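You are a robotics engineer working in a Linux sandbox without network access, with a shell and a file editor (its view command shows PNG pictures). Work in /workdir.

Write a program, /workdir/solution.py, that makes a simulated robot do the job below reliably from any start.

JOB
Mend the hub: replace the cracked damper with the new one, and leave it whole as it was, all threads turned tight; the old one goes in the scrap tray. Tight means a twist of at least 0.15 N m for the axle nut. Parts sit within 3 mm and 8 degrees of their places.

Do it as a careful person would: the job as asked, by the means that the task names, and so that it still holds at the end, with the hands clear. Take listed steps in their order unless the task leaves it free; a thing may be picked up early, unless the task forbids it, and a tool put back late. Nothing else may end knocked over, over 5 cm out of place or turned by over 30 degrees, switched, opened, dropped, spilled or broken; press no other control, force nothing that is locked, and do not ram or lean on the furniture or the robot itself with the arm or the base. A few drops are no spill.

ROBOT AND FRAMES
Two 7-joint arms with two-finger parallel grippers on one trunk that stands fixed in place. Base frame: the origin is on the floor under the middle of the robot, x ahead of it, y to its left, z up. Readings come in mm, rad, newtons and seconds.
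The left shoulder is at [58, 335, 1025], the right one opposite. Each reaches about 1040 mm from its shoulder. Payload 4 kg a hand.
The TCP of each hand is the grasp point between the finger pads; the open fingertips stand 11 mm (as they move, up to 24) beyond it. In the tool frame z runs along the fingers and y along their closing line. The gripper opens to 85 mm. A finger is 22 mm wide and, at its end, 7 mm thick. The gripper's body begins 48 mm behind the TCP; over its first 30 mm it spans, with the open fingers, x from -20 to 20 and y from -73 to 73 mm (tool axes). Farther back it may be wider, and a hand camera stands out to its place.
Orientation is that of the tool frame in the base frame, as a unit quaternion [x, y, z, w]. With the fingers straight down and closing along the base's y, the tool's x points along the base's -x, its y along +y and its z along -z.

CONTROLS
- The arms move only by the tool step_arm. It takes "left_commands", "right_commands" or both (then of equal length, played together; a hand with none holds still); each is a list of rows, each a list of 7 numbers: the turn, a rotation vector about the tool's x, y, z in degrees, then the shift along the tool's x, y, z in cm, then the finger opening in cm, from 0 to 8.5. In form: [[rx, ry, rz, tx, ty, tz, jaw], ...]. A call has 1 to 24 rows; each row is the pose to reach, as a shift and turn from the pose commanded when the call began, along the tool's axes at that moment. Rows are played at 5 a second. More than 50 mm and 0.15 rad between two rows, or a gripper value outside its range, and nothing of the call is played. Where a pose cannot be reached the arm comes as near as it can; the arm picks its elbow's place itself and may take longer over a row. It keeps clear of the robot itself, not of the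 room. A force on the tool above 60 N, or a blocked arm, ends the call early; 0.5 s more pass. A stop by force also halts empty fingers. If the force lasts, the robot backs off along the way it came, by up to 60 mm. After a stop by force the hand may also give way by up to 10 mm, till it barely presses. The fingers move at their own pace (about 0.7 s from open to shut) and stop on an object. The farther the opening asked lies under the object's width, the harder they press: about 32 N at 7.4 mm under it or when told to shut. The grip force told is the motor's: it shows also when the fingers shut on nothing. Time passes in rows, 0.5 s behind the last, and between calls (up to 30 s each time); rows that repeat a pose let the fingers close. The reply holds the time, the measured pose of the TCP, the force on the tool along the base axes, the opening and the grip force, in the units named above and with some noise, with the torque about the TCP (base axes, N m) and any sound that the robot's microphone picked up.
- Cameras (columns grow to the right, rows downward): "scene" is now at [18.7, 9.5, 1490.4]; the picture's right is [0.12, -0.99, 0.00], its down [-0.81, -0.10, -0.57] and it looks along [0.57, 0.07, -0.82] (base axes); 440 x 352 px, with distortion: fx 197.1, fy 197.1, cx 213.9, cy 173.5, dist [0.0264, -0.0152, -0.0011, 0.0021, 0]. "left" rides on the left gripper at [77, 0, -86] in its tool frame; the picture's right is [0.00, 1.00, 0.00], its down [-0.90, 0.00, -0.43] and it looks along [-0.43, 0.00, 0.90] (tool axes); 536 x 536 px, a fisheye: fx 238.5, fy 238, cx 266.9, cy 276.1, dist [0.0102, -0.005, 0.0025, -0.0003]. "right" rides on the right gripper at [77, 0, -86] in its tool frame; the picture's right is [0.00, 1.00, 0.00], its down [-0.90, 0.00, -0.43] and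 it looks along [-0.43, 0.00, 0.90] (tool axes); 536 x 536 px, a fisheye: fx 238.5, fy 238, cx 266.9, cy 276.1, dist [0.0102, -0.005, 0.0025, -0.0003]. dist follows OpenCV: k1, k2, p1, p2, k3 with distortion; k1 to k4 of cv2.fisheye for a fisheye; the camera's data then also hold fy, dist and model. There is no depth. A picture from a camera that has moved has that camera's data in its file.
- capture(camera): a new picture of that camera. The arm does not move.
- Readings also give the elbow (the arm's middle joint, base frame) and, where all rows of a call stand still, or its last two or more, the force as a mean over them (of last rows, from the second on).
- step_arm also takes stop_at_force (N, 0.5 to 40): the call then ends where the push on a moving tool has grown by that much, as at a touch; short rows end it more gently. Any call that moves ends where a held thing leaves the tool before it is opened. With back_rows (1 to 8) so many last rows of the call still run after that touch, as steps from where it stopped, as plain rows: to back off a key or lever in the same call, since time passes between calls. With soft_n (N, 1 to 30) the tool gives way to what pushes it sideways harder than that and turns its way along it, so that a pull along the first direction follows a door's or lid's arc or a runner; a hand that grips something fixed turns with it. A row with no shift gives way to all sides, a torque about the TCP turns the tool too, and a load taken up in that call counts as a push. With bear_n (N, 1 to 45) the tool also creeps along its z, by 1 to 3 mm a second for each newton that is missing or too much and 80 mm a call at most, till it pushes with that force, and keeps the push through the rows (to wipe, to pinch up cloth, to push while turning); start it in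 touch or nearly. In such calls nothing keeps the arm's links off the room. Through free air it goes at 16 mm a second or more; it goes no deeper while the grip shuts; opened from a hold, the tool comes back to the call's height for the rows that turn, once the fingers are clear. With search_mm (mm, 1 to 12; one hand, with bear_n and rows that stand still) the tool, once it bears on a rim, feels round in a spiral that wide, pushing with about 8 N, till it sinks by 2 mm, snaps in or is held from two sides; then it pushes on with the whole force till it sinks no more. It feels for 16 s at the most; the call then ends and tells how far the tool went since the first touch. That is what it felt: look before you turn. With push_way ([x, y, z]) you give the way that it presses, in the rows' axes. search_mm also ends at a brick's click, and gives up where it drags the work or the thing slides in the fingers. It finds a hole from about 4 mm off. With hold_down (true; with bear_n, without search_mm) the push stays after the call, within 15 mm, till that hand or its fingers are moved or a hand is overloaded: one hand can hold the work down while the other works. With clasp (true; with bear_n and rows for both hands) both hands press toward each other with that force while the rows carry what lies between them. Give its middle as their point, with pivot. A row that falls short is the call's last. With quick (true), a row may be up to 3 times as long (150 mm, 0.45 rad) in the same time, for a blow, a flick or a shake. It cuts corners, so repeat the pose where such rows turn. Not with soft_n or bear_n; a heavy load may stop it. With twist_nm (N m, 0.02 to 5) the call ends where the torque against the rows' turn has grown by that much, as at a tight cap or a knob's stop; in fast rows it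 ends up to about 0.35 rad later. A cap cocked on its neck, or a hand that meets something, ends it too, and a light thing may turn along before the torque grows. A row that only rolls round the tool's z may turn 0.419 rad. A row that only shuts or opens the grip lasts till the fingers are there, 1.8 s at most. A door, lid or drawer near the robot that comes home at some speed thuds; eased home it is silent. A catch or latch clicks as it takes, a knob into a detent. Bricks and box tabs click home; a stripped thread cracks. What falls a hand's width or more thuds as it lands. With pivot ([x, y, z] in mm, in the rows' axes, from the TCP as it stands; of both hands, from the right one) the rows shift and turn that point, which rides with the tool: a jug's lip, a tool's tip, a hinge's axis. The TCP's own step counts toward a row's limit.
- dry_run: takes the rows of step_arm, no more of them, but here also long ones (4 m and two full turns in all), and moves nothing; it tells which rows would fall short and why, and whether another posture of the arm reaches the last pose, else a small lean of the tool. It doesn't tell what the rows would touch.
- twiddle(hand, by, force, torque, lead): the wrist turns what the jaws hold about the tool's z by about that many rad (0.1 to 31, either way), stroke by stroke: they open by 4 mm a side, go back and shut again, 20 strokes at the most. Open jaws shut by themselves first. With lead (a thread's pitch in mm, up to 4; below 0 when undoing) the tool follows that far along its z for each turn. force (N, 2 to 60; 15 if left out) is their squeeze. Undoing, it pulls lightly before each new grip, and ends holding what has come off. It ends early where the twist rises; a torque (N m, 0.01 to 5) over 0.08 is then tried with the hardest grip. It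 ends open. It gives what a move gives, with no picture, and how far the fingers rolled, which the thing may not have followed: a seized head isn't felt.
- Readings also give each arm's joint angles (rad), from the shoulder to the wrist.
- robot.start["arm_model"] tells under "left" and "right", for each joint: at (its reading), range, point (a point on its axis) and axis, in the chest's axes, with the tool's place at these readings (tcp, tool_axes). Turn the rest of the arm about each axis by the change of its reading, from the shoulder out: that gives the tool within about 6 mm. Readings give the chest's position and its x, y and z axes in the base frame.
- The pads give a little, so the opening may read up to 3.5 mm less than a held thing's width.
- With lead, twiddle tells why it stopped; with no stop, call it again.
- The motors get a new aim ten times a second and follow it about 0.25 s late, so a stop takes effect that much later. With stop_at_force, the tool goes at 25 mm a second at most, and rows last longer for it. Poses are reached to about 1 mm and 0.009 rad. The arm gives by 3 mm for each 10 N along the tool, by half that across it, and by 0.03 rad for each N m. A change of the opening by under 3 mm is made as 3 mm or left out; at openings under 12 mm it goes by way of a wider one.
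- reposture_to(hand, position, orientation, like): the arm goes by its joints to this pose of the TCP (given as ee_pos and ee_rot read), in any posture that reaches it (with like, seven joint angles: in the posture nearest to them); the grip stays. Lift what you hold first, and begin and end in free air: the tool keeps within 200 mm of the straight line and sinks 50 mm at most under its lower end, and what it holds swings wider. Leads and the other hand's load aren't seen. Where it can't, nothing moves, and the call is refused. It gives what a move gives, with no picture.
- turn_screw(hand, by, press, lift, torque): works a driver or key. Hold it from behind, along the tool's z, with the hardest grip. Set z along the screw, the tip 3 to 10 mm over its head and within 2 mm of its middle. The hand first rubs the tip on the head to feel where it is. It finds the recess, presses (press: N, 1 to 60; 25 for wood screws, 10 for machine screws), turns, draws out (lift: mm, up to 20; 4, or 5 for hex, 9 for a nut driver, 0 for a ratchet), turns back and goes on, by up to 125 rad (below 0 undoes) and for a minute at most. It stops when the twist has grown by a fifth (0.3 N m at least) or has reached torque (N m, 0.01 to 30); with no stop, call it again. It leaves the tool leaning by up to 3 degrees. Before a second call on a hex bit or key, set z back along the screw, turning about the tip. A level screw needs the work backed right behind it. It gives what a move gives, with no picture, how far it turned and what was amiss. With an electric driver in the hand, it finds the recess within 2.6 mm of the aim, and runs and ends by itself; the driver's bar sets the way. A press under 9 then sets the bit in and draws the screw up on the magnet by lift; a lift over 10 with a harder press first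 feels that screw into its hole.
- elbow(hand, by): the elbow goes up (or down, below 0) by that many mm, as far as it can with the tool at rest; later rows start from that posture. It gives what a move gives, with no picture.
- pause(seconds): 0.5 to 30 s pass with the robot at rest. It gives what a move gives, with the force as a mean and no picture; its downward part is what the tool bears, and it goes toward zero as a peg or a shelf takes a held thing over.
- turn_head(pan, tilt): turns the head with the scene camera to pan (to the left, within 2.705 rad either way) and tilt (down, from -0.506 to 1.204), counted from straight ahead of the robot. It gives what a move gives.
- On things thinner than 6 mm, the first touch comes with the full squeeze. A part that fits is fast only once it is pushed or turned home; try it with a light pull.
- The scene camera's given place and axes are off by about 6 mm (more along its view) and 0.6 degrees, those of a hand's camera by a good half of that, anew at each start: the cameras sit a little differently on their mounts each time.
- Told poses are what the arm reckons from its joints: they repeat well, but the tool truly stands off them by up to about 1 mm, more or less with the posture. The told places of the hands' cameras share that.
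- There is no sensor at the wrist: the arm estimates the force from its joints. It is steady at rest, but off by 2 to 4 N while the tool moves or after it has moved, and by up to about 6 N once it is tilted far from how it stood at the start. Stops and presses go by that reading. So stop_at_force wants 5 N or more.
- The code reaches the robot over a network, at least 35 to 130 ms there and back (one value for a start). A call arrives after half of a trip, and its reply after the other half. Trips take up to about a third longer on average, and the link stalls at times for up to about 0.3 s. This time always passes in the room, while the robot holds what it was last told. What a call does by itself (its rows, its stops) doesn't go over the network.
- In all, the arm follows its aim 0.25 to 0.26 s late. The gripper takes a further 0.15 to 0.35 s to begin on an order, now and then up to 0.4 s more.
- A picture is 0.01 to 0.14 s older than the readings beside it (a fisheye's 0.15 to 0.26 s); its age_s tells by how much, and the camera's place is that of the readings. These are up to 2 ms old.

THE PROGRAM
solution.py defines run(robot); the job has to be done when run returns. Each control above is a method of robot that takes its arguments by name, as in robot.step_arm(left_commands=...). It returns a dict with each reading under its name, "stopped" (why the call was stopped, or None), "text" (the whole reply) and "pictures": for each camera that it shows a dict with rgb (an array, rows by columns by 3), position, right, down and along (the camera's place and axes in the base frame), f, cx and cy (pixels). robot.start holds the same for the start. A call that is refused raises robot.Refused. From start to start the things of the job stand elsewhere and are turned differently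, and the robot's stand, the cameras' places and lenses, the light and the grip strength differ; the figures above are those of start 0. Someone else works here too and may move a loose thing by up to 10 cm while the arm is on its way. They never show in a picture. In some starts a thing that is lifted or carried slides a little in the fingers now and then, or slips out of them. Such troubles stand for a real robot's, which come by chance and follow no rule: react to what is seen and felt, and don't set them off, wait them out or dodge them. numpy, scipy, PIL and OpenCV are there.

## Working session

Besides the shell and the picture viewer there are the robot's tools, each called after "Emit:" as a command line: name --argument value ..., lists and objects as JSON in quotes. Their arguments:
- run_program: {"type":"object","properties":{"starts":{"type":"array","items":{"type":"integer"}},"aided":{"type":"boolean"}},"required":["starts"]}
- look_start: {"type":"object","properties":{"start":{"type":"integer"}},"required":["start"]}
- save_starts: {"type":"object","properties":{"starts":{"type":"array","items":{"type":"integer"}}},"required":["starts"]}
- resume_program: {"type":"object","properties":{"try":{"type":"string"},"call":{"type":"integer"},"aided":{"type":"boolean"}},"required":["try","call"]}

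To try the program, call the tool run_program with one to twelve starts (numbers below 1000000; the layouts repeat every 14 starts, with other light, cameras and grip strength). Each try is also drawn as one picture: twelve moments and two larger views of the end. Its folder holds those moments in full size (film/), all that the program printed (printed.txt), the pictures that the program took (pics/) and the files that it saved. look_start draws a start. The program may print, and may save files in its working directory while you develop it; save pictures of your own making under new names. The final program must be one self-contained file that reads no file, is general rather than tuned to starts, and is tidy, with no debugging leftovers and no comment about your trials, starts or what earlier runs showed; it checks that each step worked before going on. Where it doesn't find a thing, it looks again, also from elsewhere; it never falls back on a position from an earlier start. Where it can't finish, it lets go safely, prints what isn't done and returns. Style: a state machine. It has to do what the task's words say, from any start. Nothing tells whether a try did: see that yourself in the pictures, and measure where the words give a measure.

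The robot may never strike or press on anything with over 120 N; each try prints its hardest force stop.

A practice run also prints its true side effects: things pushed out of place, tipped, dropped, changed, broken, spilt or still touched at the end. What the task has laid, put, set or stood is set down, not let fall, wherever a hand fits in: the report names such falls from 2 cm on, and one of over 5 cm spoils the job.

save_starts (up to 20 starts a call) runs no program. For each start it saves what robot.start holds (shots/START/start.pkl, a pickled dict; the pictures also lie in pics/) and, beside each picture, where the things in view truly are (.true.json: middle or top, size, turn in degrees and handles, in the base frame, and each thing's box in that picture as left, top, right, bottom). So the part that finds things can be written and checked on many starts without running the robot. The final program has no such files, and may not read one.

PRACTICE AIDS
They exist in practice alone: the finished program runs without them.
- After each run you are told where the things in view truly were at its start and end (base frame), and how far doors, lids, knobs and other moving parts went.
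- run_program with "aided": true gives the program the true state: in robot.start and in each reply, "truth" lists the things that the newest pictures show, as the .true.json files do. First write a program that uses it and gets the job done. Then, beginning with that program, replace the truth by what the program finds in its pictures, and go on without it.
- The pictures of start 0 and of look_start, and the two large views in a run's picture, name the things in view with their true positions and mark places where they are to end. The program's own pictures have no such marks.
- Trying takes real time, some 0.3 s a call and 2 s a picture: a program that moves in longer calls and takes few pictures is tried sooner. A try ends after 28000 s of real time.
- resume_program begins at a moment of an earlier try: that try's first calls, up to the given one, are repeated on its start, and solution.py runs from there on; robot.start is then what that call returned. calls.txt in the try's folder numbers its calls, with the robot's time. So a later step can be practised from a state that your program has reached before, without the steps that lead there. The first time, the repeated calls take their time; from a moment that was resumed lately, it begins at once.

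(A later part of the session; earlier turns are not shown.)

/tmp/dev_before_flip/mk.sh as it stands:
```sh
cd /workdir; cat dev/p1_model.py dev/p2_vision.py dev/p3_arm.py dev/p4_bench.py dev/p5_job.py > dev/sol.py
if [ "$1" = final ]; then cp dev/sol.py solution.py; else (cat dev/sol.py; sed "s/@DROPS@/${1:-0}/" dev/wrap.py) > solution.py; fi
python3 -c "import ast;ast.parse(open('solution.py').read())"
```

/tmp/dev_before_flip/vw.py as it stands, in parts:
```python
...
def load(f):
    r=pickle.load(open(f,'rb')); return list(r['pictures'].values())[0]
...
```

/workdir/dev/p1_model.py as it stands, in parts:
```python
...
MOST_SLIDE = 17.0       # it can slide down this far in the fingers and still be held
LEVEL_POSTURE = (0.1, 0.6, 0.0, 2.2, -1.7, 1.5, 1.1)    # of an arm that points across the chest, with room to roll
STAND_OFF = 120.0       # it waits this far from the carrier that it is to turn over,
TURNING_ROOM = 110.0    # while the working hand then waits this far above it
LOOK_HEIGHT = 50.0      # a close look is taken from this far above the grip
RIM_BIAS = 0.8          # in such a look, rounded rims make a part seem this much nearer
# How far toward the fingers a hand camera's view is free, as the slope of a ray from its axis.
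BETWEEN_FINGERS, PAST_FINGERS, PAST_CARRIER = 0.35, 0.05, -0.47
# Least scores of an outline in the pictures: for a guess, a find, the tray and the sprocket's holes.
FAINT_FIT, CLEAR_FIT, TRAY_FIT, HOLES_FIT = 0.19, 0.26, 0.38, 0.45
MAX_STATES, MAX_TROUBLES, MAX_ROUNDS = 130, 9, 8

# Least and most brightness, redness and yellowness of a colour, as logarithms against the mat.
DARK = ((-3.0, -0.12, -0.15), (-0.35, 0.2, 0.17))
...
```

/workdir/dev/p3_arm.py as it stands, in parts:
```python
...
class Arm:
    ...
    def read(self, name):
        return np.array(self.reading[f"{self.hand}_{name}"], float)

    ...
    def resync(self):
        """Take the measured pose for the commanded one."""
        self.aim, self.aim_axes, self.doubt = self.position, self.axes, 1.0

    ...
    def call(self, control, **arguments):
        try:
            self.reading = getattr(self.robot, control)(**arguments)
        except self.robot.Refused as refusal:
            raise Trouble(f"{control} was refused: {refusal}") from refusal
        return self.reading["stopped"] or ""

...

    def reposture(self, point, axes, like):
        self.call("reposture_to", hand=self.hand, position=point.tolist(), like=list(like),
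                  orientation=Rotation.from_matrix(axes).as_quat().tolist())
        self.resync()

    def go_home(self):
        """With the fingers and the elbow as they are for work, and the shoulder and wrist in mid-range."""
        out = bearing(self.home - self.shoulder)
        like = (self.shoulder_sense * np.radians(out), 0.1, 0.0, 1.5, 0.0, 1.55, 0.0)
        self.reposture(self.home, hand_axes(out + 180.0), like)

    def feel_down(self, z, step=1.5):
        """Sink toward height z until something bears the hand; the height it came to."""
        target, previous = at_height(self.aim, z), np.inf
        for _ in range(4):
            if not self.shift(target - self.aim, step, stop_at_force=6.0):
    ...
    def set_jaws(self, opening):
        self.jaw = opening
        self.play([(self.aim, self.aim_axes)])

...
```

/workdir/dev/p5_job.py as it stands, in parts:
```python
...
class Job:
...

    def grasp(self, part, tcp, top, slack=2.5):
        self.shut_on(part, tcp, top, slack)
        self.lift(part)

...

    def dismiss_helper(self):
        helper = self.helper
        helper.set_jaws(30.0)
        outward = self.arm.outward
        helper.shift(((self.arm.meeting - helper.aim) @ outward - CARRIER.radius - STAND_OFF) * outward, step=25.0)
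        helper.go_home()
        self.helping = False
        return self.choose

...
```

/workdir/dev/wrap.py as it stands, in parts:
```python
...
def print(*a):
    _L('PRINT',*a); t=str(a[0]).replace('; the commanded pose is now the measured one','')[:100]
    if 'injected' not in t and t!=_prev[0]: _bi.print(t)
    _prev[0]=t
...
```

```bash
cd /workdir && ls runs | tail -8; for s in 11 13; do echo == $s; grep -n -B8 -A6 -i "refus" runs/036_start$s/log.txt | cut -c1-230 | head -60; done
```

```text
035_start11
035_start13
035_start2
035_start4
035_start5
036_start0
036_start11
036_start13
== 11
188-117 step_arm left 451.2 [399.7, 181.0, 1260.3] F [2.2, 1.7, -1.5] Tz 0.01 w 60.4 0.1 j [0.28, 0.93, -0.07, 2.02, -1.28] el [137.0, 285.0, 1436.0] []
189-118 step_arm left 452.8 [391.7, 180.7, 1197.5] F [2.1, -0.4, -1.4] Tz 0.18 w 60.4 0.0 j [0.25, 1.23, -0.04, 1.79, -1.31] el [110.0, 301.0, 1442.0] []
190-119 step_arm left 455.4 [391.5, 181.4, 1175.4] F [1.0, 0.0, -1.1] Tz 0.08 w 60.4 0.1 j [0.25, 1.31, -0.03, 1.71, -1.31] el [107.0, 303.0, 1442.0] []
191-   . feel_down (1175.10) -> 1175.40 0.0s
192-120 step_arm left 457.3 [391.6, 181.6, 1175.2] F [1.3, 1.3, -1.1] Tz 0.11 w 46.0 37.5 j [0.25, 1.32, -0.03, 1.71, -1.3] el [106.0, 304.0, 1442.0] []
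193-== dismiss_helper sprocket carrier 120
194-121 step_arm right 459.2 [399.0, 107.4, 1149.5] F [-0.5, 0.9, 0.9] Tz -0.29 w 30.0 0.1 j [-0.49, 2.07, -1.82, 1.15, -2.09] el [259.0, -337.0, 1396.0] []
195-122 step_arm right 461.0 [398.7, -10.5, 1149.6] F [-1.3, 0.7, 2.0] Tz -0.24 w 30.0 0.0 j [-0.39, 2.14, -1.55, 1.39, -2.15] el [230.0, -384.0, 1406.0] []
196:PRINT dismiss_helper: reposture_to was refused: it found no way there; nothing moved
197-== recover sprocket carrier 123
198-== dismiss_helper sprocket carrier 123
199-124 step_arm right 461.9 [398.9, -10.8, 1149.6] F [-1.2, 0.8, 1.8] Tz -0.24 w 30.0 0.0 j [-0.39, 2.14, -1.55, 1.39, -2.15] el [230.0, -384.0, 1406.0] []
200-125 step_arm right 462.9 [398.9, -10.7, 1149.6] F [-1.3, 0.7, 1.8] Tz -0.24 w 30.0 0.1 j [-0.39, 2.14, -1.55, 1.39, -2.15] el [230.0, -384.0, 1406.0] []
201-126 reposture_to right 469.9 [359.0, -383.8, 1150.2] F [-1.0, 1.5, 1.1] Tz -0.22 w 30.0 0.0 j [-0.12, 1.55, -0.0, 1.62, 0.02] el [49.0, -332.0, 1445.0] []
202-== park sprocket carrier 126
== 13
166-100 step_arm right 415.0 [590.5, -304.6, 811.2] F [-0.3, -0.8, 0.6] Tz 0.15 w 85.2 0.2 j [-0.07, 1.51, 0.07, 0.86, 0.32] el [354.0, -334.0, 1326.0] []
167-101 step_arm right 418.4 [590.9, -304.6, 781.3] F [0.3, -2.0, 0.9] Tz 0.02 w 85.2 0.0 j [-0.07, 1.52, 0.07, 0.8, 0.32] el [369.0, -334.0, 1311.0] []
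168-   . feel_down (781.10) -> 781.30 0.0s
169-102 step_arm right 420.2 [591.1, -304.1, 782.7] F [-1.6, -1.7, 4.1] Tz -0.05 w 75.2 35.5 j [-0.07, 1.52, 0.07, 0.8, 0.32] el [368.0, -334.0, 1312.0] []
170-103 step_arm right 421.8 [590.2, -303.9, 800.7] F [-1.0, -0.8, -6.2] Tz 0.18 w 75.2 35.7 j [-0.07, 1.52, 0.07, 0.84, 0.32] el [359.0, -334.0, 1321.0] []
171-   . lift (sprocket carrier) -> None 0.0s
172-== hand_over sprocket carrier 103
173-104 step_arm left 422.9 [355.0, 385.4, 1149.4] F [-0.2, -0.5, -0.3] Tz -0.01 w 50.4 0.0 j [-0.07, 1.56, -0.0, 1.61, 2.39] el [46.0, 332.0, 1445.0] []
174:PRINT hand_over: reposture_to was refused: it found no way there; nothing moved
175-== recover sprocket carrier 105
176-106 step_arm right 426.2 [590.2, -304.6, 938.3] F [-0.4, -0.6, -5.3] Tz 0.02 w 75.2 36.2 j [-0.09, 1.36, 0.06, 1.17, 0.33] el [302.0, -336.0, 1369.0] []
177-== park sprocket carrier 106
178-   . parking_spot (sprocket carrier, ()) -> [ 573.9 -174.4  740.1] 0.0s
179-107 step_arm right 428.8 [590.2, -303.9, 834.9] F [-0.7, -1.1, -5.5] Tz 0.2 w 75.2 35.1 j [-0.08, 1.49, 0.07, 0.92, 0.32] el [343.0, -335.0, 1336.0] []
180-108 step_arm right 431.2 [574.1, -174.7, 835.4] F [-0.5, -1.2, -7.3] Tz 0.01 w 75.2 35.7 j [-0.17, 1.46, 0.14, 0.94, 0.38] el [344.0, -279.0, 1331.0] []
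```

```bash
cd /workdir && for s in 0 11 13; do echo == $s; grep -n "reposture_to" runs/036_start$s/log.txt | cut -c1-230; done; sed -n 180,235p runs/036_start13/log.txt | cut -c1-200
```

```text
== 0
3:2 reposture_to right 10.6 [357.7, -384.6, 1150.2] F [-0.4, 0.8, 0.7] Tz -0.08 w 85.3 0.1 j [0.04, 1.56, 0.0, 1.61, 0.02] el [47.0, -334.0, 1445.0] []
176:107 reposture_to left 433.0 [403.2, 13.1, 1150.3] F [-0.7, -2.8, -5.1] Tz 0.0 w 50.5 0.1 j [-0.01, 2.14, -1.58, 1.56, 0.98] el [227.0, 334.0, 1411.0] []
197:124 reposture_to left 476.4 [353.1, 385.2, 1149.9] F [-2.2, -2.0, -0.3] Tz 0.05 w 29.9 0.0 j [-0.11, 1.56, -0.0, 1.62, 0.03] el [45.0, 331.0, 1445.0] []
== 11
3:2 reposture_to left 11.3 [353.9, 385.1, 1149.7] F [1.6, 0.6, -1.3] Tz -0.06 w 85.2 0.0 j [0.2, 1.57, 0.01, 1.62, 0.01] el [45.0, 336.0, 1445.0] []
176:107 reposture_to right 425.4 [399.4, -12.6, 1150.1] F [-0.7, 1.0, 2.4] Tz -0.34 w 50.4 0.1 j [-0.13, 2.14, -1.57, 1.5, 0.98] el [225.0, -349.0, 1411.0] []
196:PRINT dismiss_helper: reposture_to was refused: it found no way there; nothing moved
201:126 reposture_to right 469.9 [359.0, -383.8, 1150.2] F [-1.0, 1.5, 1.1] Tz -0.22 w 30.0 0.0 j [-0.12, 1.55, -0.0, 1.62, 0.02] el [49.0, -332.0, 1445.0] []
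== 13
3:2 reposture_to right 10.8 [352.7, -384.2, 1149.6] F [0.5, 0.2, -1.1] Tz 0.22 w 85.2 0.0 j [-0.03, 1.56, 0.0, 1.62, 0.02] el [44.0, -332.0, 1445.0] []
174:PRINT hand_over: reposture_to was refused: it found no way there; nothing moved
225:138 reposture_to left 493.9 [397.0, 13.1, 1149.6] F [2.7, 2.6, 0.3] Tz -0.41 w 50.4 0.1 j [-0.17, 2.15, -1.57, 1.49, 0.99] el [226.0, 355.0, 1411.0] []
245:154 reposture_to left 536.6 [355.9, 385.6, 1149.6] F [-1.2, -0.9, -1.3] Tz -0.12 w 30.0 0.1 j [-0.08, 1.56, -0.0, 1.61, 0.03] el [46.0, 332.0, 1445.0] []
108 step_arm right 431.2 [574.1, -174.7, 835.4] F [-0.5, -1.2, -7.3] Tz 0.01 w 75.2 35.7 j [-0.17, 1.46, 0.14, 0.94, 0.38] el [344.0, -279.0, 1331.0] []
109 step_arm right 432.2 [574.5, -174.4, 835.2] F [-0.4, -1.6, -6.7] Tz 0.0 w 75.2 34.8 j [-0.17, 1.46, 0.14, 0.94, 0.38] el [344.0, -279.0, 1331.0] []
110 step_arm right 434.6 [574.7, -174.4, 804.6] F [-0.3, -1.1, -5.1] Tz 0.31 w 75.2 35.7 j [-0.16, 1.48, 0.15, 0.87, 0.37] el [357.0, -275.0, 1318.0] []
   . feel_down (804.40) -> 804.60 0.0s
111 step_arm right 438.1 [574.0, -174.8, 788.7] F [-1.9, -1.4, -4.5] Tz 0.24 w 75.2 35.8 j [-0.15, 1.5, 0.16, 0.83, 0.37] el [364.0, -273.0, 1310.0] ['stopped in row 14 (right hand): the force on the 
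112 step_arm right 439.4 [574.1, -174.7, 788.7] F [-1.4, -1.0, -4.3] Tz 0.18 w 75.2 35.7 j [-0.16, 1.5, 0.16, 0.83, 0.37] el [364.0, -273.0, 1310.0] ['stopped in row 4 (right hand): the force on the t
   . feel_down (782.40) -> 788.70 0.0s
113 step_arm right 440.6 [574.1, -174.7, 788.8] F [-1.5, -1.7, 0.2] Tz 0.12 w 84.8 0.1 j [-0.16, 1.5, 0.16, 0.83, 0.37] el [364.0, -273.0, 1310.0] []
114 step_arm right 442.2 [573.8, -174.5, 837.7] F [-0.1, -1.2, -2.0] Tz 0.15 w 84.8 0.0 j [-0.17, 1.46, 0.14, 0.94, 0.38] el [343.0, -280.0, 1332.0] []
115 capture [('damper', [589.0, -12.0, 790.0], -45.0, 0), ('damper', [556.0, 21.0, 790.0], -45.0, 0), ('damper', [487.0, -214.0, 752.0], 45.0, 0), ('damper', [557.0, -45.0, 790.0], -45.0, 0), ('sprock
   . fit_sprocket  -> ([ 575.2 -173.7  764.6], -0.30, 0.68) 0.0s
   . see_standing (V, sprocket carrier, [ 573.9 -174.4  740.1], 8.00) -> <sprocket carrier [ 575.2 -173.7  773.1] to 45 tilt 0 s 0.68> 0.0s
   . set_down ([ 573.9 -174.4  740.1]) -> V 0.1s
== survey sprocket carrier 115
116 step_arm right 443.7 [574.1, -174.2, 916.1] F [-1.1, -0.1, -0.1] Tz 0.14 w 84.8 0.1 j [-0.18, 1.36, 0.12, 1.13, 0.39] el [313.0, -287.0, 1358.0] []
117 step_arm right 447.1 [573.9, -174.7, 915.8] F [-0.4, -0.8, -0.1] Tz 0.28 w 84.8 0.0 j [-0.57, 1.36, 0.4, 1.17, 1.74] el [334.0, -341.0, 1344.0] []
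118 capture [('damper', [589.0, -12.0, 790.0], -45.0, 0), ('damper', [556.0, 21.0, 790.0], -45.0, 0), ('damper', [487.0, -214.0, 752.0], 45.0, 0), ('damper', [557.0, -45.0, 790.0], -45.0, 0), ('sprock
119 step_arm right 451.0 [573.8, -175.2, 916.6] F [-1.1, -1.4, -1.3] Tz 0.16 w 84.8 0.1 j [-0.13, 1.37, 0.09, 1.13, 0.23] el [310.0, -282.0, 1360.0] []
120 capture [('damper', [589.0, -12.0, 790.0], -45.0, 0), ('damper', [556.0, 21.0, 790.0], -45.0, 0), ('damper', [487.0, -214.0, 752.0], 45.0, 0), ('damper', [557.0, -45.0, 790.0], -45.0, 0), ('sprock
121 step_arm right 455.6 [574.5, -174.1, 916.5] F [-1.3, -1.5, -0.2] Tz 0.0 w 84.8 0.1 j [0.41, 1.38, -0.27, 1.15, -1.65] el [288.0, -205.0, 1355.0] []
122 capture [('damper', [589.0, -12.0, 790.0], -45.0, 0), ('damper', [556.0, 21.0, 790.0], -45.0, 0), ('damper', [487.0, -214.0, 752.0], 45.0, 0), ('damper', [557.0, -45.0, 790.0], -45.0, 0), ('sprock
   . find_tray  -> True 0.1s
   . guesses  -> (<sprocket carrier [ 573.7 -175.   749.1] to 0 tilt 180 s 0.40>, <sprocket carrier [ 570.9 -178.8  764.1] to -135 tilt 153 s 0.23>, <sprocket carrier [ 580.  -167.   768.1] to 55 tilt
123 step_arm right 464.8 [574.2, -174.6, 916.6] F [-0.7, -1.1, -0.1] Tz -0.03 w 84.8 0.0 j [0.47, 1.38, -0.32, 1.16, -1.88] el [287.0, -196.0, 1353.0] []
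124 capture [('damper', [589.0, -12.0, 790.0], -45.0, 0), ('damper', [556.0, 21.0, 790.0], -45.0, 0), ('damper', [487.0, -214.0, 752.0], 45.0, 0), ('damper', [557.0, -45.0, 790.0], -45.0, 0), ('sprock
125 step_arm right 468.9 [574.2, -174.9, 916.2] F [-0.7, -0.2, -0.8] Tz 0.07 w 84.8 0.1 j [0.0, 1.37, 0.0, 1.12, -0.25] el [304.0, -262.0, 1361.0] []
126 capture [('damper', [589.0, -12.0, 790.0], -45.0, 0), ('damper', [556.0, 21.0, 790.0], -45.0, 0), ('damper', [487.0, -214.0, 752.0], 45.0, 0), ('damper', [557.0, -45.0, 790.0], -45.0, 0), ('sprock
127 step_arm right 473.5 [573.7, -175.1, 915.8] F [-0.5, -1.6, -0.7] Tz 0.07 w 84.8 0.1 j [-0.55, 1.36, 0.38, 1.17, 1.64] el [332.0, -339.0, 1345.0] []
128 capture [('damper', [589.0, -12.0, 790.0], -45.0, 0), ('damper', [556.0, 21.0, 790.0], -45.0, 0), ('damper', [487.0, -214.0, 752.0], 45.0, 0), ('damper', [557.0, -45.0, 790.0], -45.0, 0), ('sprock
   . second look <sprocket carrier [ 573.7 -174.5  749.1] to 0 tilt 180 s 0.41>
   . note (<sprocket carrier [ 573.7 -174.5  749.1] to 0 tilt 180 s 0.41>) -> None 0.0s
== take_by_pins sprocket carrier 128
129 step_arm right 477.2 [573.9, -174.9, 916.4] F [-1.0, -0.6, -0.1] Tz 0.13 w 84.8 0.0 j [-0.13, 1.36, 0.09, 1.13, 0.22] el [310.0, -281.0, 1359.0] []
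130 step_arm right 479.0 [573.6, -174.4, 830.3] F [-1.5, -1.2, 0.1] Tz 0.21 w 84.8 0.0 j [-0.12, 1.47, 0.1, 0.92, 0.2] el [344.0, -272.0, 1330.0] []
131 capture [('damper', [589.0, -12.0, 790.0], -45.0, 0), ('damper', [556.0, 21.0, 790.0], -45.0, 0), ('damper', [487.0, -214.0, 752.0], 45.0, 0), ('damper', [557.0, -45.0, 790.0], -45.0, 0), ('sprock
   . fit_sprocket  -> ([ 573.5 -174.7  760.1], -0.30, 0.73) 0.1s
132 step_arm right 480.4 [573.5, -174.2, 831.1] F [-2.1, -1.1, -0.2] Tz 0.22 w 84.8 0.0 j [-0.18, 1.47, 0.15, 0.92, 0.37] el [346.0, -281.0, 1329.0] []
133 step_arm right 481.4 [573.4, -174.8, 810.7] F [-0.9, -1.1, 0.0] Tz 0.07 w 84.8 0.1 j [-0.17, 1.48, 0.16, 0.88, 0.37] el [355.0, -278.0, 1320.0] []
134 step_arm right 484.6 [573.4, -175.1, 780.6] F [-2.2, 0.3, 1.1] Tz 0.1 w 84.8 0.0 j [-0.16, 1.5, 0.17, 0.81, 0.36] el [368.0, -274.0, 1306.0] []
   . feel_down (781.10) -> 780.60 0.0s
135 step_arm right 486.3 [573.8, -174.8, 782.7] F [-1.2, -1.0, 3.6] Tz 0.04 w 75.2 36.0 j [-0.16, 1.5, 0.17, 0.82, 0.36] el [367.0, -275.0, 1307.0] []
136 step_arm right 487.9 [573.1, -174.9, 801.1] F [-0.6, 0.1, -6.4] Tz 0.14 w 75.2 35.3 j [-0.17, 1.49, 0.16, 0.86, 0.36] el [359.0, -277.0, 1316.0] []
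   . lift (sprocket carrier) -> None 0.0s
== hand_over sprocket carrier 136
137 step_arm left 488.6 [355.0, 385.4, 1149.4] F [-0.3, -0.1, -1.4] Tz -0.05 w 50.4 0.1 j [-0.07, 1.56, -0.0, 1.61, 2.39] el [46.0, 332.0, 1445.0] []
138 reposture_to left 493.9 [397.0, 13.1, 1149.6] F [2.7, 2.6, 0.3] Tz -0.41 w 50.4 0.1 j [-0.17, 2.15, -1.57, 1.49, 0.99] el [226.0, 355.0, 1411.0] []
139 step_arm right 497.1 [573.5, -174.8, 937.8] F [0.3, -0.6, -6.7] Tz 0.11 w 75.2 35.8 j [-0.2, 1.33, 0.12, 1.19, 0.39] el [306.0, -291.0, 1364.0] []
140 step_arm right 501.9 [397.5, -179.7, 1171.6] F [-0.6, -0.5, -6.2] Tz 0.06 w 75.2 35.6 j [0.18, 1.31, -0.02, 1.7, -1.96] el [112.0, -304.0, 1441.0] []
141 step_arm left 504.3 [397.1, -106.5, 1149.6] F [2.9, 2.5, 0.0] Tz -0.41 w 50.4 0.1 j [-0.28, 2.08, -1.84, 1.25, 1.02] el [244.0, 309.0, 1402.0] []
142 step_arm left 506.1 [397.4, -106.6, 1149.3] F [2.4, 2.9, -0.4] Tz -0.56 w 5.6 35.4 j [-0.28, 2.08, -1.84, 1.25, 1.02] el [245.0, 309.0, 1402.0] []
143 step_arm right 507.3 [397.5, -179.5, 1172.0] F [0.0, -1.5, -1.0] Tz 0.02 w 85.2 0.1 j [0.18, 1.31, -0.02, 1.7, -1.96] el [110.0, -305.0, 1442.0] []
144 step_arm right 509.3 [396.8, -180.3, 1259.3] F [-0.7, 0.0, -0.6] Tz 0.03 w 85.2 0.1 j [0.19, 0.95, -0.04, 2.0, -1.95] el [133.0, -292.0, 1438.0] []
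145 step_arm left 515.5 [397.4, -106.5, 1149.8] F [3.9, 2.0, -0.1] Tz -0.76 w 5.6 35.1 j [-0.5, 2.07, -1.81, 1.13, -2.11] el [253.0, 339.0, 1398.0] []
== take_back sprocket carrier 145
146 step_arm right 516.4 [396.8, -180.3, 1259.2] F [-0.6, 0.0, -0.6] Tz 0.03 w 60.4 0.1 j [0.19, 0.95, -0.04, 2.0, -1.94] el [133.0, -292.0, 1438.0] []
147 capture [('damper', [589.0, -12.0, 790.0], -45.0, 0), ('damper', [487.0, -214.0, 752.0], 45.0, 0), ('sprocket carrier', [395.0, -179.0, 1145.0], -140.0, 2), ('dust shield', [671.0, -85.0, 745.0], 
```

```bash
cd /workdir && python3 - <<'E'
import pickle,glob,numpy as np
f=sorted(glob.glob('shots/0/start.pkl'))[0]
s=pickle.load(open(f,'rb'))
for h in('left','right'):
    m=s['arm_model'][h]
    for k,v in m.items(): print(h,k,np.round(np.array(v),3).tolist())
E
```

```text
left at [-0.289, 0.184, -0.75, 1.459, 0.126, 1.545, 2.687]
left range [[-3.054, 3.054], [-2.199, 2.199], [-3.054, 3.054], [0.035, 2.531], [-3.054, 3.054], [-2.042, 2.042], [-3.054, 3.054]]
left point [[60.0, 330.0, -128.4], [58.5, 335.2, 0.0], [93.6, 352.2, 206.8], [127.8, 357.5, 414.4], [312.2, 260.2, 410.2], [407.2, 213.4, 407.7], [407.3, 213.3, 240.2]]
left axis [[0.0, 0.0, -1.0], [-0.285, 0.959, 0.0], [0.176, 0.052, 0.983], [0.434, 0.892, -0.125], [0.898, -0.44, -0.024], [0.44, 0.898, 0.001], [0.001, 0.0, -1.0]]Traceback (most recent call last):
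    return bound(*args, **kwds)
numpy._core._exceptions._UFuncOutputCastingError: Cannot cast ufunc 'multiply' output from dtype('float64') to dtype('bool') with casting rule 'same_kind'

During handling of the above exception, another exception occurred:

Traceback (most recent call last):
  File "<stdin>", line 6, in <module>
numpy._core._exceptions._UFuncOutputCastingError: Cannot cast ufunc 'multiply' output from dtype('float64') to dtype('bool') with casting rule 'same_kind'
```

```bash
cd /workdir && python3 - <<'E'
import re
def sub(f,a,b):
    s=open(f).read(); assert s.count(a)==1,(f,a,s.count(a)); open(f,'w').write(s.replace(a,b))
sub('dev/p3_arm.py','''    def reposture(self, point, axes, like):
        self.call("reposture_to", hand=self.hand, position=point.tolist(), like=list(like),
                  orientation=Rotation.from_matrix(axes).as_quat().tolist())
        self.resync()

    def go_home(self):
        """With the fingers and the elbow as they are for work, and the shoulder and wrist in mid-range."""
''','''    def reposture(self, point, axes, like):
        """Go to a pose by the joints. Where no way is found nothing moves, and it is asked for anew."""
        for tries_left in reversed(range(MAX_ROUNDS)):
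            try:
                self.call("reposture_to", hand=self.hand, position=point.tolist(), like=list(like),
                          orientation=Rotation.from_matrix(axes).as_quat().tolist())
                break
            except Trouble:
                if not tries_left:
                    raise
        self.resync()

    def go_home(self):
        """Take up the working posture: fingers down, elbow up, the other joints in mid-range."""
''')
sub('dev/p1_model.py','''LEVEL_POSTURE = (0.1, 0.6, 0.0, 2.2, -1.7, 1.5, 1.1)    # of an arm that points across the chest, with room to roll
STAND_OFF = 120.0       # it waits this far from the carrier that it is to turn over,
TURNING_ROOM = 110.0    # while the working hand then waits this far above it
LOOK_HEIGHT = 50.0      # a close look is taken from this far above the grip
RIM_BIAS = 0.8          # in such a look, rounded rims make a part seem this much nearer
# How far''','''LOOK_HEIGHT = 50.0      # a close look is taken from this far above the grip
RIM_BIAS = 0.8          # in such a look, rounded rims make a part seem this much nearer

# For turning the carrier over between the hands.
LEVEL_POSTURE = (0.1, 0.6, 0.0, 2.2, -1.7, 1.5, 1.1)    # rad; the hand points across the chest, with room to roll
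STAND_OFF = 120.0       # that hand comes and goes by a place this far from the carrier
TURNING_ROOM = 110.0    # the working hand waits this far above it

# How far''')
sub('dev/p5_job.py','''    def grasp(self, part, tcp, top, slack=2.5):
        self.shut_on''','''    def grasp(self, part, tcp, top, slack=2.5):
        """Shut the jaws on the part and lift it clear."""
        self.shut_on''')
sub('dev/p5_job.py','''    def dismiss_helper(self):
        helper = self.helper
        helper.set_jaws(30.0)
        outward = self.arm.outward
''','''    def dismiss_helper(self):
        """The other hand opens, draws back from the carrier and goes home."""
        helper, outward = self.helper, self.arm.outward
        helper.set_jaws(30.0)
''')
E
sed -n 1,60p dev/p1_model.py | sed -n 26,50p; sh dev/mk.sh 90 && echo built; cat dev/p2_vision.py
```

```text
NUT_TORQUE = 0.4        # N m; the job asks for 0.15 at least
TRAY_HALF, TRAY_RIM, TRAY_FLOOR = np.array([54.0, 41.5]), 26.0, 4.0
LEAFLET_LEAN = 0.45     # it leans away by this much for each mm of height

WIDE_OPEN = 85.0
FINGER_HALF = 11.0      # half a finger's width
FINGER_REACH = 24.0     # the shut fingertips stand this far beyond the TCP
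LEAST_LEAN, MOST_LEAN = -40.0, 70.0
CARRY_HEIGHT = 48.0     # a part is carried this high at least: just over all that is loose
CARRY_GAP = 12.0        # and this far clear of the rest, sideways
MOST_SLIDE = 17.0       # it can slide down this far in the fingers and still be held
LOOK_HEIGHT = 50.0      # a close look is taken from this far above the grip
RIM_BIAS = 0.8          # in such a look, rounded rims make a part seem this much nearer

# For turning the carrier over between the hands.
LEVEL_POSTURE = (0.1, 0.6, 0.0, 2.2, -1.7, 1.5, 1.1)    # rad; the hand points across the chest, with room to roll
STAND_OFF = 120.0       # that hand comes and goes by a place this far from the carrier
TURNING_ROOM = 110.0    # the working hand waits this far above it

# How far toward the fingers a hand camera's view is free, as the slope of a ray from its axis.
BETWEEN_FINGERS, PAST_FINGERS, PAST_CARRIER = 0.35, 0.05, -0.47
# Least scores of an outline in the pictures: for a guess, a find, the tray and the sprocket's holes.
FAINT_FIT, CLEAR_FIT, TRAY_FIT, HOLES_FIT = 0.19, 0.26, 0.38, 0.45
MAX_STATES, MAX_TROUBLES, MAX_ROUNDS = 130, 9, 8

built
# ---------------------------------------------------------------- pictures

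class View:
    """A picture with its camera's model. `mount` corrects the camera's told place and axes."""

    def __init__(self, picture, mount=np.zeros(6), clear=PAST_FINGERS):
        self.picture = picture
        self.clear = clear
        self.told = np.column_stack([picture["right"], picture["down"], picture["along"]])
        self.remount(mount)
        rgb = picture["rgb"].astype(np.float32)
        red, green, blue = np.moveaxis(np.log(rgb + 8), -1, 0)
        self.tints = np.dstack([green, red - green, green - blue])
        soft = cv2.GaussianBlur(rgb, (0, 0), 0.7)
        self.slope_x = cv2.Sobel(soft, -1, 1, 0, scale=1 / 8)
        self.slope_y = cv2.Sobel(soft, -1, 0, 1, scale=1 / 8)
        self.slope = np.sqrt((self.slope_x ** 2 + self.slope_y ** 2).mean(-1))
        self.texture = cv2.GaussianBlur(self.slope / (self.slope + 12.0), (0, 0), 2.0)

    def remount(self, mount):
        self.eye = np.asarray(self.picture["position"]) + self.told @ mount[:3]
        self.axes = self.told @ Rotation.from_rotvec(mount[3:]).as_matrix()

    def project(self, points):
        c, d = self.picture, self.picture["dist"]
        x, y, z = np.moveaxis((points - self.eye) @ self.axes, -1, 0)
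        if c["model"] == "fisheye":
            r = np.hypot(x, y) + 1e-9
            theta = np.arctan2(r, z)
            q = theta * theta
            k = theta * (1 + q * (d[0] + q * (d[1] + q * (d[2] + q * d[3])))) / r
            x, y = k * x, k * y
        else:
            x, y = x / np.maximum(z, 1), y / np.maximum(z, 1)
            q = np.minimum(x * x + y * y, 2.5)
            k = 1 + q * (d[0] + q * (d[1] + q * d[4]))
            x, y = (x * k + 2 * d[2] * x * y + d[3] * (q + 2 * x * x),
                    y * k + d[2] * (q + 2 * y * y) + 2 * d[3] * x * y)
        return np.stack([c["cx"] + c["f"] * x, c["cy"] + c["fy"] * y], -1)

    def sample(self, image, points):
        pixels = self.project(points).astype(np.float32)
        if pixels.ndim == 2:
            return cv2.remap(image, pixels[None], None, cv2.INTER_LINEAR)[0]
        return cv2.remap(image, pixels, None, cv2.INTER_LINEAR)

    def colours(self, points):
        """Brightness, redness and yellowness at these points, as logarithms."""
        return self.sample(self.tints, points)

    def has_colour(self, limits, points):
        colours = self.colours(points)
        return ((colours > limits[0]) & (colours < limits[1])).all(-1)

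    def sharpness(self, points):
        return self.sample(self.slope, points)

    def covers(self, points):
        """Which points lie in a hand camera's field, clear of the hand and its load."""
        local = (points - self.eye) @ self.axes
        ahead = local[..., 2]
        return (ahead > 0.5 * np.linalg.norm(local, axis=-1)) & (local[..., 1] < self.clear * ahead)

    def edge_strength(self, points, tangents, shifts):
        """For each shift and each point of an outline, how well an edge follows it there (0 to 1)."""
        along = self.project(points + 0.2 * tangents) - self.project(points)
        along = (along / (np.linalg.norm(along, axis=1, keepdims=True) + 1e-9)).astype(np.float32)
        pixels = self.project(shifts[:, None] + points).astype(np.float32)
        across = (cv2.remap(self.slope_x, pixels, None, cv2.INTER_LINEAR) * along[:, 1:]
                  - cv2.remap(self.slope_y, pixels, None, cv2.INTER_LINEAR) * along[:, :1])
        strength = np.sqrt((across * across).mean(-1))
        return strength / (strength + 12.0)

    def edge_score(self, points, tangents, shifts):
        return self.edge_strength(points, tangents, shifts).mean(1)

    def shape_score(self, points, tangents, shifts):
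        """A stricter score: lines that fall together count once, and gaps in the outline weigh heavily."""
        pixels = self.project(points)
        weights = 1 / np.exp(-((pixels[:, None] - pixels) ** 2).sum(-1) / 8.0).sum(1)
        return np.exp(np.log(self.edge_strength(points, tangents, shifts) + 0.03) @ (weights / weights.sum())) - 0.03


def best_shift(score, span, steps=(1.0, 0.2)):
    """The shift within +-span that scores best, and its score."""
    shift, span = np.zeros(3), np.array(span, float)
    for step in steps:
        counts = np.ceil(span / step)
        shifts = shift + grid(*(np.arange(-n, n + 1) * step for n in counts))
        scores = score(shifts)
        shift, span = shifts[scores.argmax()], np.minimum(span, step)
    return shift, float(scores.max())


def hub_candidates(views):
    """Places where the pictures show a golden disc with a red cap, the best first."""
    step = 5
    xs, ys = np.arange(100, 950, step), np.arange(-1000, 1000, step)
    plane = grid(xs, ys, [BENCH_GUESS + PLATE_TOP]).reshape(len(xs), len(ys), 3)
    reach = np.hypot(*np.meshgrid(*[np.arange(-20, 21) * step] * 2))

    def mean_over(image, inner, outer):
        mask = ((reach >= inner) & (reach < outer)).astype(np.float32)
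        return cv2.filter2D(image.astype(np.float32), -1, mask / mask.sum())

    total = 0.0
    for view in views:
        _, red, yellow = np.moveaxis(view.colours(plane), -1, 0)
        gold = np.clip((yellow - 0.15) / 0.15, 0, 1) * np.clip((0.8 - yellow) / 0.2, 0, 1) * (red < 0.35)
        _, red, yellow = np.moveaxis(view.colours(plane + 25 * UP), -1, 0)
        cap = mean_over(np.clip((red - yellow - 0.15) / 0.25, 0, 1), 0, 25)
        disc = mean_over(gold, 35, 68) - mean_over(gold, 80, 100)
        total = total + np.maximum(disc, 0) * (0.3 + np.minimum(4 * cap, 1))
    total = cv2.GaussianBlur(total / len(views), (0, 0), 1)
    found = []
    for _ in range(2):
        i, j = np.unravel_index(total.argmax(), total.shape)
        if total[i, j] > 0.2:
            found.append(plane[i, j])
        cv2.circle(total, (int(j), int(i)), 16, 0, -1)
    return found


def hole_centres(centre, yaw):
    return centre + HOLE_RING * heading(HOLE_ANGLES + yaw)


def fit_sprocket(view, centre, span, yaws=range(0, 45, 3), facing=None):
    """Middle of the sprocket's upper face, its yaw and the score, from its ring of holes.

    With `facing`, only the half of the holes on that side counts."""
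    def attempt(middle, yaw, reach, steps):
        holes = hole_centres(middle, yaw)
        if facing is not None:
            holes = holes[np.argsort((holes - middle) @ heading(facing))[4:]]
        rims = [circle(hole, HOLE_RADIUS, 16) for hole in holes]
        points, tangents = (np.vstack(e) for e in zip(*rims))
        shift, score = best_shift(lambda s: view.edge_score(points, tangents, s), reach, steps=steps)
        return score, yaw, middle + shift

    _, yaw, centre = max((attempt(centre, y, span, (2.0,)) for y in yaws), key=lambda a: a[0])
    for turns, reach, step in ((np.arange(-2, 2.1, 1), 2.0, 0.7), (np.arange(-0.6, 0.7, 0.3), 0.6, 0.2)):
        reach = reach * (np.array(span) > 0)
        score, yaw, centre = max((attempt(centre, yaw + t, reach, (step,)) for t in turns), key=lambda a: a[0])
    return centre, yaw, score


def bolt_yaw(view, centre, yaw):
    """The holes repeat each 45 degrees; choose the yaw that has the grey bolts on its diagonals."""
    def yellowness(y):
        heads = centre + 4 * UP + POCKET_RING * heading(y + 45.0 + 90.0 * np.arange(4))
        return np.sort([np.median(view.colours(circle(h, 2.5, 8)[0])[:, 2]) for h in heads])[:3].mean()
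    return min((yaw, yaw + 45.0), key=yellowness)


def pin_yaw(view, centre, yaw):
    """The same for an upturned carrier, whose pins stand out from its plain flange."""
    def sharpness(y):
        pins = centre + 10 * UP + POCKET_RING * heading(y + 45.0 + 90.0 * np.arange(4))
        return np.mean([view.sharpness(circle(pin, PIN_RADIUS, 12)[0]) for pin in pins])
    return max((yaw, yaw + 45.0), key=sharpness)


def sight_holes(view, centre, yaw):
    """Pixels of those of the fitted carrier's holes that show clearly: (view, index, pixel)."""
    stack = ((23, 0, 28), (13, 28, 60))
    sightings = []
    for index, hole in enumerate(hole_centres(centre, yaw)):
        points, tangents = circle(hole, HOLE_RADIUS, 32)
        if hidden(points, view.eye, stack, centre).mean() < 0.1:
            shift, score = best_shift(lambda s: view.edge_score(points, tangents, s), (2, 2, 0), steps=(0.5, 0.1))
            if score > 0.3:
                sightings.append((view, index, view.project(hole + shift)))
    return sightings


def calibrate(sightings, centre, yaw, height_doubt):
    """Solve for the camera's mount and the sprocket's pose together."""
    views = {view for view, _, _ in sightings}

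    def misfit(x):
        for view in views:
            view.remount(x[:6])
        holes = hole_centres(x[6:9], x[9])
        errors = [(view.project(holes[i]) - pixel) / 0.4 for view, i, pixel in sightings]
        return np.concatenate(errors + [x[:3] / 6.0, x[3:6] / 0.006, [(x[8] - centre[2]) / height_doubt]])

    x = least_squares(misfit, np.r_[np.zeros(6), centre, yaw], loss="soft_l1", x_scale="jac").x
    return x[:6], x[6:9], x[9], 0.4 * float(np.median(np.abs(misfit(x))))


def rectangle(centre, yaw, half):
    """Points along the sides of a level rectangle, leaving out its round corners."""
    share = np.linspace(-0.8, 0.8, 12)
    ends = grid([-half[0], half[0]], share * half[1])
    sides = grid(share * half[0], [-half[1], half[1]])
    tangents = np.repeat(heading(np.array([yaw + 90.0, yaw])), len(ends), axis=0)
    return centre + np.vstack([ends, sides]) @ frame(yaw).T, tangents
```

```bash
cd /workdir && cat dev/p4_bench.py
```

```text
# ---------------------------------------------------------------- the bench

class Bench:
    """What is known of the bench: the hub's place, the mat, the tray and the parts."""

    def __init__(self, origin, yaw):
        self.origin = origin    # on the axle's line, at the height of the bench top
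        self.yaw = yaw          # along the hub's foot; toward the leaflet once the mat is measured
        self.low, self.high = np.full(2, -100.0), np.full(2, 100.0)
        self.white = None       # the mat's colour
        self.tray = None        # (middle, yaw of its long side)
        self.fitted = {OLD, *STACK}
        self.loose = {}         # the pose of each part that lies about
        self.pocket = None      # the direction from the axle in which the cracked damper sat

    # -- the lie of the land

    def above(self, height):
        return self.origin + height * UP

    def local(self, points):
        return (points - self.origin) @ frame(self.yaw)

    def seat(self, part):
        aside = POCKET_RING * heading(self.pocket) if part in (OLD, NEW) else 0.0
        return self.above(part.seat) + aside

    def pockets(self):
        """Where the hub's dampers stand, under the carrier's bolts; an empty pocket is left out."""
        start = self.yaw + 45.0 if self.pocket is None else self.pocket
        return self.origin + POCKET_RING * heading(start + 90.0 * np.arange(0 if self.fitted & {OLD, NEW} else 1, 4))

    def mat_points(self, step, margin=0.0):
        """A raster over the mat; the margin widens it on all sides but the leaflet's."""
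        xs = np.arange(self.low[0] - margin, self.high[0] + min(margin, 10.0), step)
        ys = np.arange(self.low[1] - margin, self.high[1] + margin, step)
        return (self.origin + grid(xs, ys) @ frame(self.yaw).T).reshape(len(xs), len(ys), 3)

    def hub_body(self):
        """The hub with what is now on its axle, as stacked cylinders; the axle comes last."""
        stack = [(r, part.seat + bottom, part.seat + top)
                 for part in STACK if part in self.fitted for r, bottom, top in part.body]
        return [(HUB_RADIUS, 0.0, HUB_FACE), *stack, (AXLE_RADIUS, HUB_FACE, AXLE_TOP)]

    def obstacles(self, points, skip=None):
        """For each thing on the bench: its level distance from the points, and its height."""
        for radius, _, top in self.hub_body():
            yield level_distance(points, self.origin) - radius, top
        yield box_distance(points, self.origin, self.yaw, FOOT_HALF), FOOT_TOP
        radius, top = (BOLT_RADIUS, BOLT_TOP) if CARRIER in self.fitted else (OLD.radius, OLD.seat + OLD.height)
        for middle in self.pockets():
            yield level_distance(points, middle) - radius, top
        if self.tray:
            outside = box_distance(points, *self.tray, TRAY_HALF)
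            yield outside, TRAY_FLOOR
            yield np.abs(outside + 1.0) - 2.0, TRAY_RIM
        for part, pose in self.loose.items():
            if part != skip:
                for radius, _, top in part.body if pose.tilt == 0 else [(part.radius + 4, 0, 2 * part.radius)]:
                    yield level_distance(points, pose.centre) - radius, pose.bottom - self.origin[2] + top

    def clearance(self, points, skip=None, above=0.0):
        """Level distance from the points to the nearest thing that stands higher than `above`."""
        return np.min([distance for distance, top in self.obstacles(points, skip) if self.origin[2] + top > above], 0)

    def support(self, points, skip=None):
        """The height of what a thing would come to rest on at these points."""
        tops = [np.where((distance < 0) & (top < AXLE_TOP), top, 0.0) for distance, top in self.obstacles(points, skip)]
        return self.origin[2] + np.max(tops, 0)

    def leaflet_distance(self, points):
        local = self.local(points)
        return self.high[0] - 5.0 + LEAFLET_LEAN * local[..., 2] - local[..., 0]

    def on_mat(self, points):
        local = self.local(points)[..., :2]
        return ((local > self.low - 15.0) & (local < self.high + 15.0)).all(-1)

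    @property
    def scrapped(self):
        """Whether the cracked damper is known to lie in the tray."""
        pose = self.loose.get(OLD)
        return (pose is not None and self.tray is not None and box_distance(pose.centre, *self.tray, TRAY_HALF) < -8.0
                and pose.bottom < self.origin[2] + TRAY_FLOOR + 8.0)

    def hand_clearance(self, tcp, axes, part):
        """The least gap between the hand, as it shuts on a part here, and anything that stands above its tips."""
        tips = tcp + np.vstack([fingertips(gap) for gap in np.linspace(part.width, part.opening, 3)]) @ axes.T
        rest = tcp + hand_shape(part.opening) @ axes.T
        points, lowest = np.vstack([tips, rest]), tips[:, 2].min()
        gaps = [np.maximum(distance, points[:, 2] - self.origin[2] - top).min()
                for distance, top in self.obstacles(points, part) if self.origin[2] + top > lowest + 1.5]
        low = points[points[:, 2] < self.origin[2] + 290.0]
        return float(min(rest[:, 2].min() - lowest + 5.0, self.leaflet_distance(low).min() + 10.0, *gaps))

    def carry_height(self, tcp, axes, part):
        """The least height of the TCP over this place at which the hand and its load clear everything."""
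        load = [circle(part.hang * UP, radius, 32)[0] for radius in np.arange(part.radius, 0.0, -10.0)]
        points = at_height(tcp, self.origin[2]) + np.vstack([*load, hand_shape(part.width)]) @ axes.T
        tops = np.max([np.where(distance < CARRY_GAP, top + MOST_SLIDE, CARRY_HEIGHT)
                       for distance, top in self.obstacles(points)], 0)
        over_things = (tops + self.origin[2] - points[:, 2]).max()
        past_leaflet = -self.leaflet_distance(points).min() / LEAFLET_LEAN
        return self.origin[2] + max(over_things, min(past_leaflet, AXLE_TOP + part.hang))

    def neighbours(self, pose):
        """The loose parts that lie close to this one, the nearest first."""
        gaps = {part: level_distance(other.centre, pose.centre) - part.radius - pose.part.radius
                for part, other in self.loose.items() if part is not pose.part}
        return sorted((part for part in gaps if gaps[part] < 30.0), key=gaps.get)

    def free_spots(self, part, keep_clear=()):
        """Points of the mat on which a part can stand: with the gap round it, and the way to the edge."""
        points = self.mat_points(5.0).reshape(-1, 3)
        local = self.local(points)[:, :2]
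        room = part.radius if part is CARRIER else part.opening / 2 + 10
        footing = 42.0 if part is CARRIER else part.radius + 8.0
        gap = np.minimum(self.clearance(points, skip=part), self.leaflet_distance(points + 15 * UP)) - room
        for middle, radius in keep_clear:
            gap = np.minimum(gap, level_distance(points, middle) - radius - part.radius)
        inset = np.minimum(local - self.low, self.high - local).min(1) - footing
        good = (gap >= 0) & (inset >= 0)
        return points[good], gap[good], inset[good]

    # -- seeing

    def shows(self, view, points):
        return view.covers(points) & ~hidden(points, view.eye, self.hub_body(), self.origin)

    def measure_mat(self, views):
        """Find the mat's four edges and its colour, and the side where the printed leaflet stands."""
        distances, across = np.arange(76.0, 330.0, 2.0), np.arange(-72.0, 73.0, 4.0)
        edges, busy = [], []
        for side in range(4):
            strip = self.origin + grid(distances, across) @ frame(self.yaw + 90.0 * side).T
            strip = strip.reshape(len(distances), len(across), 3)
            rises, sharpness = [], []
            for view in views:
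                _, red, yellow = np.moveaxis(view.colours(strip), -1, 0)
                blocked = (yellow > 0.6) | ~self.shows(view, strip)
                blocked = cv2.dilate(blocked.astype(np.uint8), np.ones((9, 5), np.uint8)) > 0
                rises.append(np.ma.array(np.roll(red + yellow, -2, 0) - np.roll(red + yellow, 2, 0), mask=blocked))
                sharpness.append(np.ma.array(view.sharpness(strip), mask=blocked))
            rises = np.ma.hstack(rises)
            rise = np.where(rises.count(1) >= 15, np.ma.median(rises, 1).filled(0), 0)[2:-2]
            if rise.max() < 0.09:
                raise Trouble("an edge of the mat does not show")
            first = int(np.argmax(rise >= 0.09))
            index = first + int(rise[first:first + 4].argmax()) + 2
            edges.append(distances[index])
            beyond = np.ma.hstack(sharpness)[index + 15:index + 55].compressed()
            busy.append(np.minimum(beyond, 8.0).mean() if beyond.size else 0.0)
        back = int(np.argmax(busy))
        edges = np.roll(edges, -back)
        self.yaw += 90.0 * back
        self.high, self.low = edges[:2], -edges[2:]
        points = self.mat_points(8.0)
        self.white = np.median(np.vstack([view.colours(points)[self.shows(view, points)] for view in views]), 0)

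    def find_tray(self, views):
        """Place the tray by its yellow, then by its rim; False where it does not show."""
        step = 3.0
        plane = self.mat_points(step, margin=130.0) + TRAY_RIM / 2 * UP
        votes = sum((view.colours(plane)[..., 2] > 0.62) & self.shows(view, plane) for view in views)
        mask = cv2.morphologyEx((votes > 0).astype(np.uint8), cv2.MORPH_OPEN, np.ones((3, 3), np.uint8))
        blobs = cv2.findContours(mask, cv2.RETR_EXTERNAL, cv2.CHAIN_APPROX_SIMPLE)[0]
        if not blobs:
            return False
        blob = cv2.convexHull(max(blobs, key=cv2.contourArea))
        if cv2.contourArea(blob) * step ** 2 < 2 * TRAY_HALF.prod():
            return False
        corners = plane[blob[:, 0, 1], blob[:, 0, 0], :2].astype(np.float32)
        middle, _, slant = cv2.minAreaRect(corners)
        middle = at_height(middle, self.origin[2] + TRAY_RIM)

        def attempt(yaw):
            points, tangents = rectangle(middle, yaw, TRAY_HALF)
            sights = [(view, self.shows(view, points)) for view in views]
            total = max(sum(seen.sum() for _, seen in sights), len(points))
            shift, score = best_shift(
                lambda s: sum((v.edge_score(points[seen], tangents[seen], s) * seen.sum() / total
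                               for v, seen in sights if seen.any()), np.zeros(len(s))), (16, 16, 0), steps=(1.5,))
            return score, yaw, middle + shift

        score, yaw, middle = max((attempt(slant + quarter + turn) for quarter in (0, 90)
                                  for turn in np.arange(-15, 16, 3)), key=lambda a: a[0])
        if score > TRAY_FIT:
            self.tray = (at_height(middle, self.origin[2]), yaw)
        return score > TRAY_FIT

    def tray_floor_shows(self, view):
        """Whether the tray's yellow floor lies round the place where its middle should be."""
        ring = circle(self.tray[0] + TRAY_FLOOR * UP, 25.0)[0]
        return view.has_colour(YELLOW + self.white, ring).mean() > 0.7

    def refine(self, pose, views, span, steps=(1.0, 0.25)):
        """The pose, shifted within +-span to where the pictures show the part best."""
        skin, limits, sights = pose.skin(), pose.part.colour + self.white, []
        for view in views:
            points, tangents = pose.outline(view.eye)
            seen = self.shows(view, points)
            if seen.mean() > 0.55:
                sights.append((view, points[seen], tangents[seen]))

        def match(shifts):
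            total = np.zeros(len(shifts))
            for view, points, tangents in sights:
                coloured = view.has_colour(limits, shifts[:, None] + skin).mean(1)
                total += view.shape_score(points, tangents, shifts) * np.minimum(0.2 + 1.6 * coloured, 1.0)
            return total / (len(sights) + 0.15)

        shift, score = best_shift(match, span, steps)
        return replace(pose, centre=pose.centre + shift, score=score) if sights else replace(pose, score=0.0)

    def hints(self, part, views, points, count, least_views):
        """Of these points, the few round which the pictures show the part's colour and some edges."""
        skins = points[:, None] + Pose(part, np.zeros(3)).skin()
        total, witnesses = np.zeros(len(points)), np.zeros(len(points))
        for view in views:
            seen = self.shows(view, points)
            likeness = view.has_colour(part.colour + self.white, skins) * view.sample(view.texture, skins)
            total += seen * likeness.mean(1)
            witnesses += seen
        merit, found = total / (np.maximum(witnesses, least_views) + 0.15), []
        while len(found) < count and merit.max() > 0.04:
            found.append(points[merit.argmax()])
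            merit[np.linalg.norm(points - found[-1], axis=1) < 16.0] = 0.0
        return found

    def pose_near(self, part, views, centre, span):
        """The likeliest pose of a part near this point: resting flat, or propped against something."""
        def all_round(point, tilt, step):
            last = 1 if tilt % 180 == 0 else 180 if part.reversible and tilt == 90 else 360
            return [Pose(part, point, toward, tilt) for toward in range(0, last, step)]

        floor, poses = self.support(centre, skip=part), [Pose(part, centre)]
        for tilt in part.rests:
            tries = [self.refine(pose, views, (span, span, 0), (2.0,))
                     for pose in all_round(at_height(centre, floor + part.depth(tilt)), tilt, 20)]
            poses.append(self.polish(max(tries, key=lambda p: p.score), views, free=False))
        if self.clearance(centre, skip=part) < part.radius + span:
            tries = [self.refine(pose, views, (span, span, span), (span / 2,))
                     for tilt in range(0, max(part.rests[-1], 30) + 1, 30) for pose in all_round(centre, tilt, 45)]
            for pose in sorted(tries, key=lambda p: -p.score)[:3]:
                pose = self.polish(pose, views, free=True)
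                level = 0.0 if pose.tilt < 9.0 else 180.0 if pose.tilt > 171.0 else pose.tilt
                poses.append(replace(pose, score=0.9 * pose.score, tilt=level))
        pose = max((replace(p, score=p.score * self.plausibility(p)) for p in poses), key=lambda p: p.score)
        return self.right_way_up(pose, views) if part is SHIELD else pose

    @staticmethod
    def right_way_up(pose, views):
        """A shield has the same outline both ways up; a bevel round its upper face tells that it is upright."""
        axis = pose.axes[:, 2]
        if abs(axis[2]) < 0.7:
            return pose
        axes, middle = pose.axes * np.sign(axis[2]), pose.foot + SHIELD.height / 2 * axis

        def edge(radius):
            points, tangents = circle(SHIELD.height / 2 * UP, radius, 36)
            return sum(v.edge_score(middle + points @ axes.T, tangents @ axes.T, np.zeros((1, 3)))[0] for v in views)

        if (edge(15.5) > 2.5 * edge(12.0)) == (axis[2] > 0):
            return pose
        return replace(pose, centre=2 * middle - pose.centre, toward=pose.toward + 180.0, tilt=180.0 - pose.tilt)

    def polish(self, pose, views, free):
        """Improve a pose by ever smaller steps; unless `free`, its tilt and height stay."""
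        for turn, shift in ((12.0, 1.5), (6.0, 1.0), (3.0, 0.5)):
            if free:
                tries = [pose.nudged(t) for t in grid((-turn, 0, turn), (-turn, 0, turn))]
            else:
                tries = [replace(pose, toward=pose.toward + t) for t in ((0, -turn, turn) if pose.tilt % 180 else (0,))]
            span = (shift, shift, shift if free else 0)
            pose = max((self.refine(p, views, span, (shift,)) for p in tries), key=lambda p: p.score)
        return pose

    def guesses(self, part, views):
        """Poses in which the pictures may show a part, on the bench or on the hub; the likeliest first."""
        ground = self.mat_points(4.0, margin=120.0).reshape(-1, 3)
        ground = ground[level_distance(ground, self.origin) > HUB_RADIUS]
        ground[:, 2] = self.support(ground, skip=part) + part.waist
        across = np.arange(-80.0, 81.0, 4.0)
        air = self.origin + grid(across, across, np.arange(HUB_FACE, AXLE_TOP + 20.0, 6.0))
        over = air[:, 2] - self.support(air, skip=part)
        air = air[(over > 2.0) & ((over < part.waist + 25.0) | (level_distance(air, self.origin) < 9.0))]
        hints = (self.hints(part, views, ground[self.on_mat(ground)], 7, 1)
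                 + self.hints(part, views, ground[~self.on_mat(ground)], 4, 2) + self.hints(part, views, air, 7, 2))
        found = []
        for pose in sorted((self.pose_near(part, views, hint, 6.0) for hint in hints), key=lambda p: -p.score):
            if pose.score > 0.8 * FAINT_FIT and all(np.linalg.norm(pose.centre - p.centre) > 15.0 for p in found):
                found.append(pose)
        return found

    def plausibility(self, pose):
        """Zero if the part would float or be inside another thing; low where it seldom comes to rest."""
        points, bottom = pose.skin(), pose.bottom - self.origin[2]
        threaded = level_distance(pose.centre, self.origin) < 5.0 and abs(pose.axes[2, 2]) > 0.8
        highest = AXLE_TOP - 4.0 if threaded else SHIELD.seat + 2.0
        heights = points[:, 2] - self.origin[2]
        under_rim = (heights < HUB_FACE) & (level_distance(points, self.origin) > FOOT_HALF)
        inside = [(distance < -1.0) & (heights < top - 2.0) & ~(under_rim & (top >= HUB_FACE))
                  for distance, top in self.obstacles(points, skip=pose.part)]
        if not -2.0 - 0.1 * pose.part.radius < bottom < highest or np.any(inside, 0).mean() > 0.12:
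            return 0.0
        others = [other.centre for other in self.loose.values() if other.part not in (pose.part, CARRIER)]
        others += [] if CARRIER in self.fitted else list(self.pockets())
        perched = pose.part.radius <= OLD.radius and any(level_distance(pose.centre, at) < 15.0 for at in others)
        return 0.6 if pose.part is not CARRIER and (perched or not self.on_mat(pose.centre)) else 1.0
```

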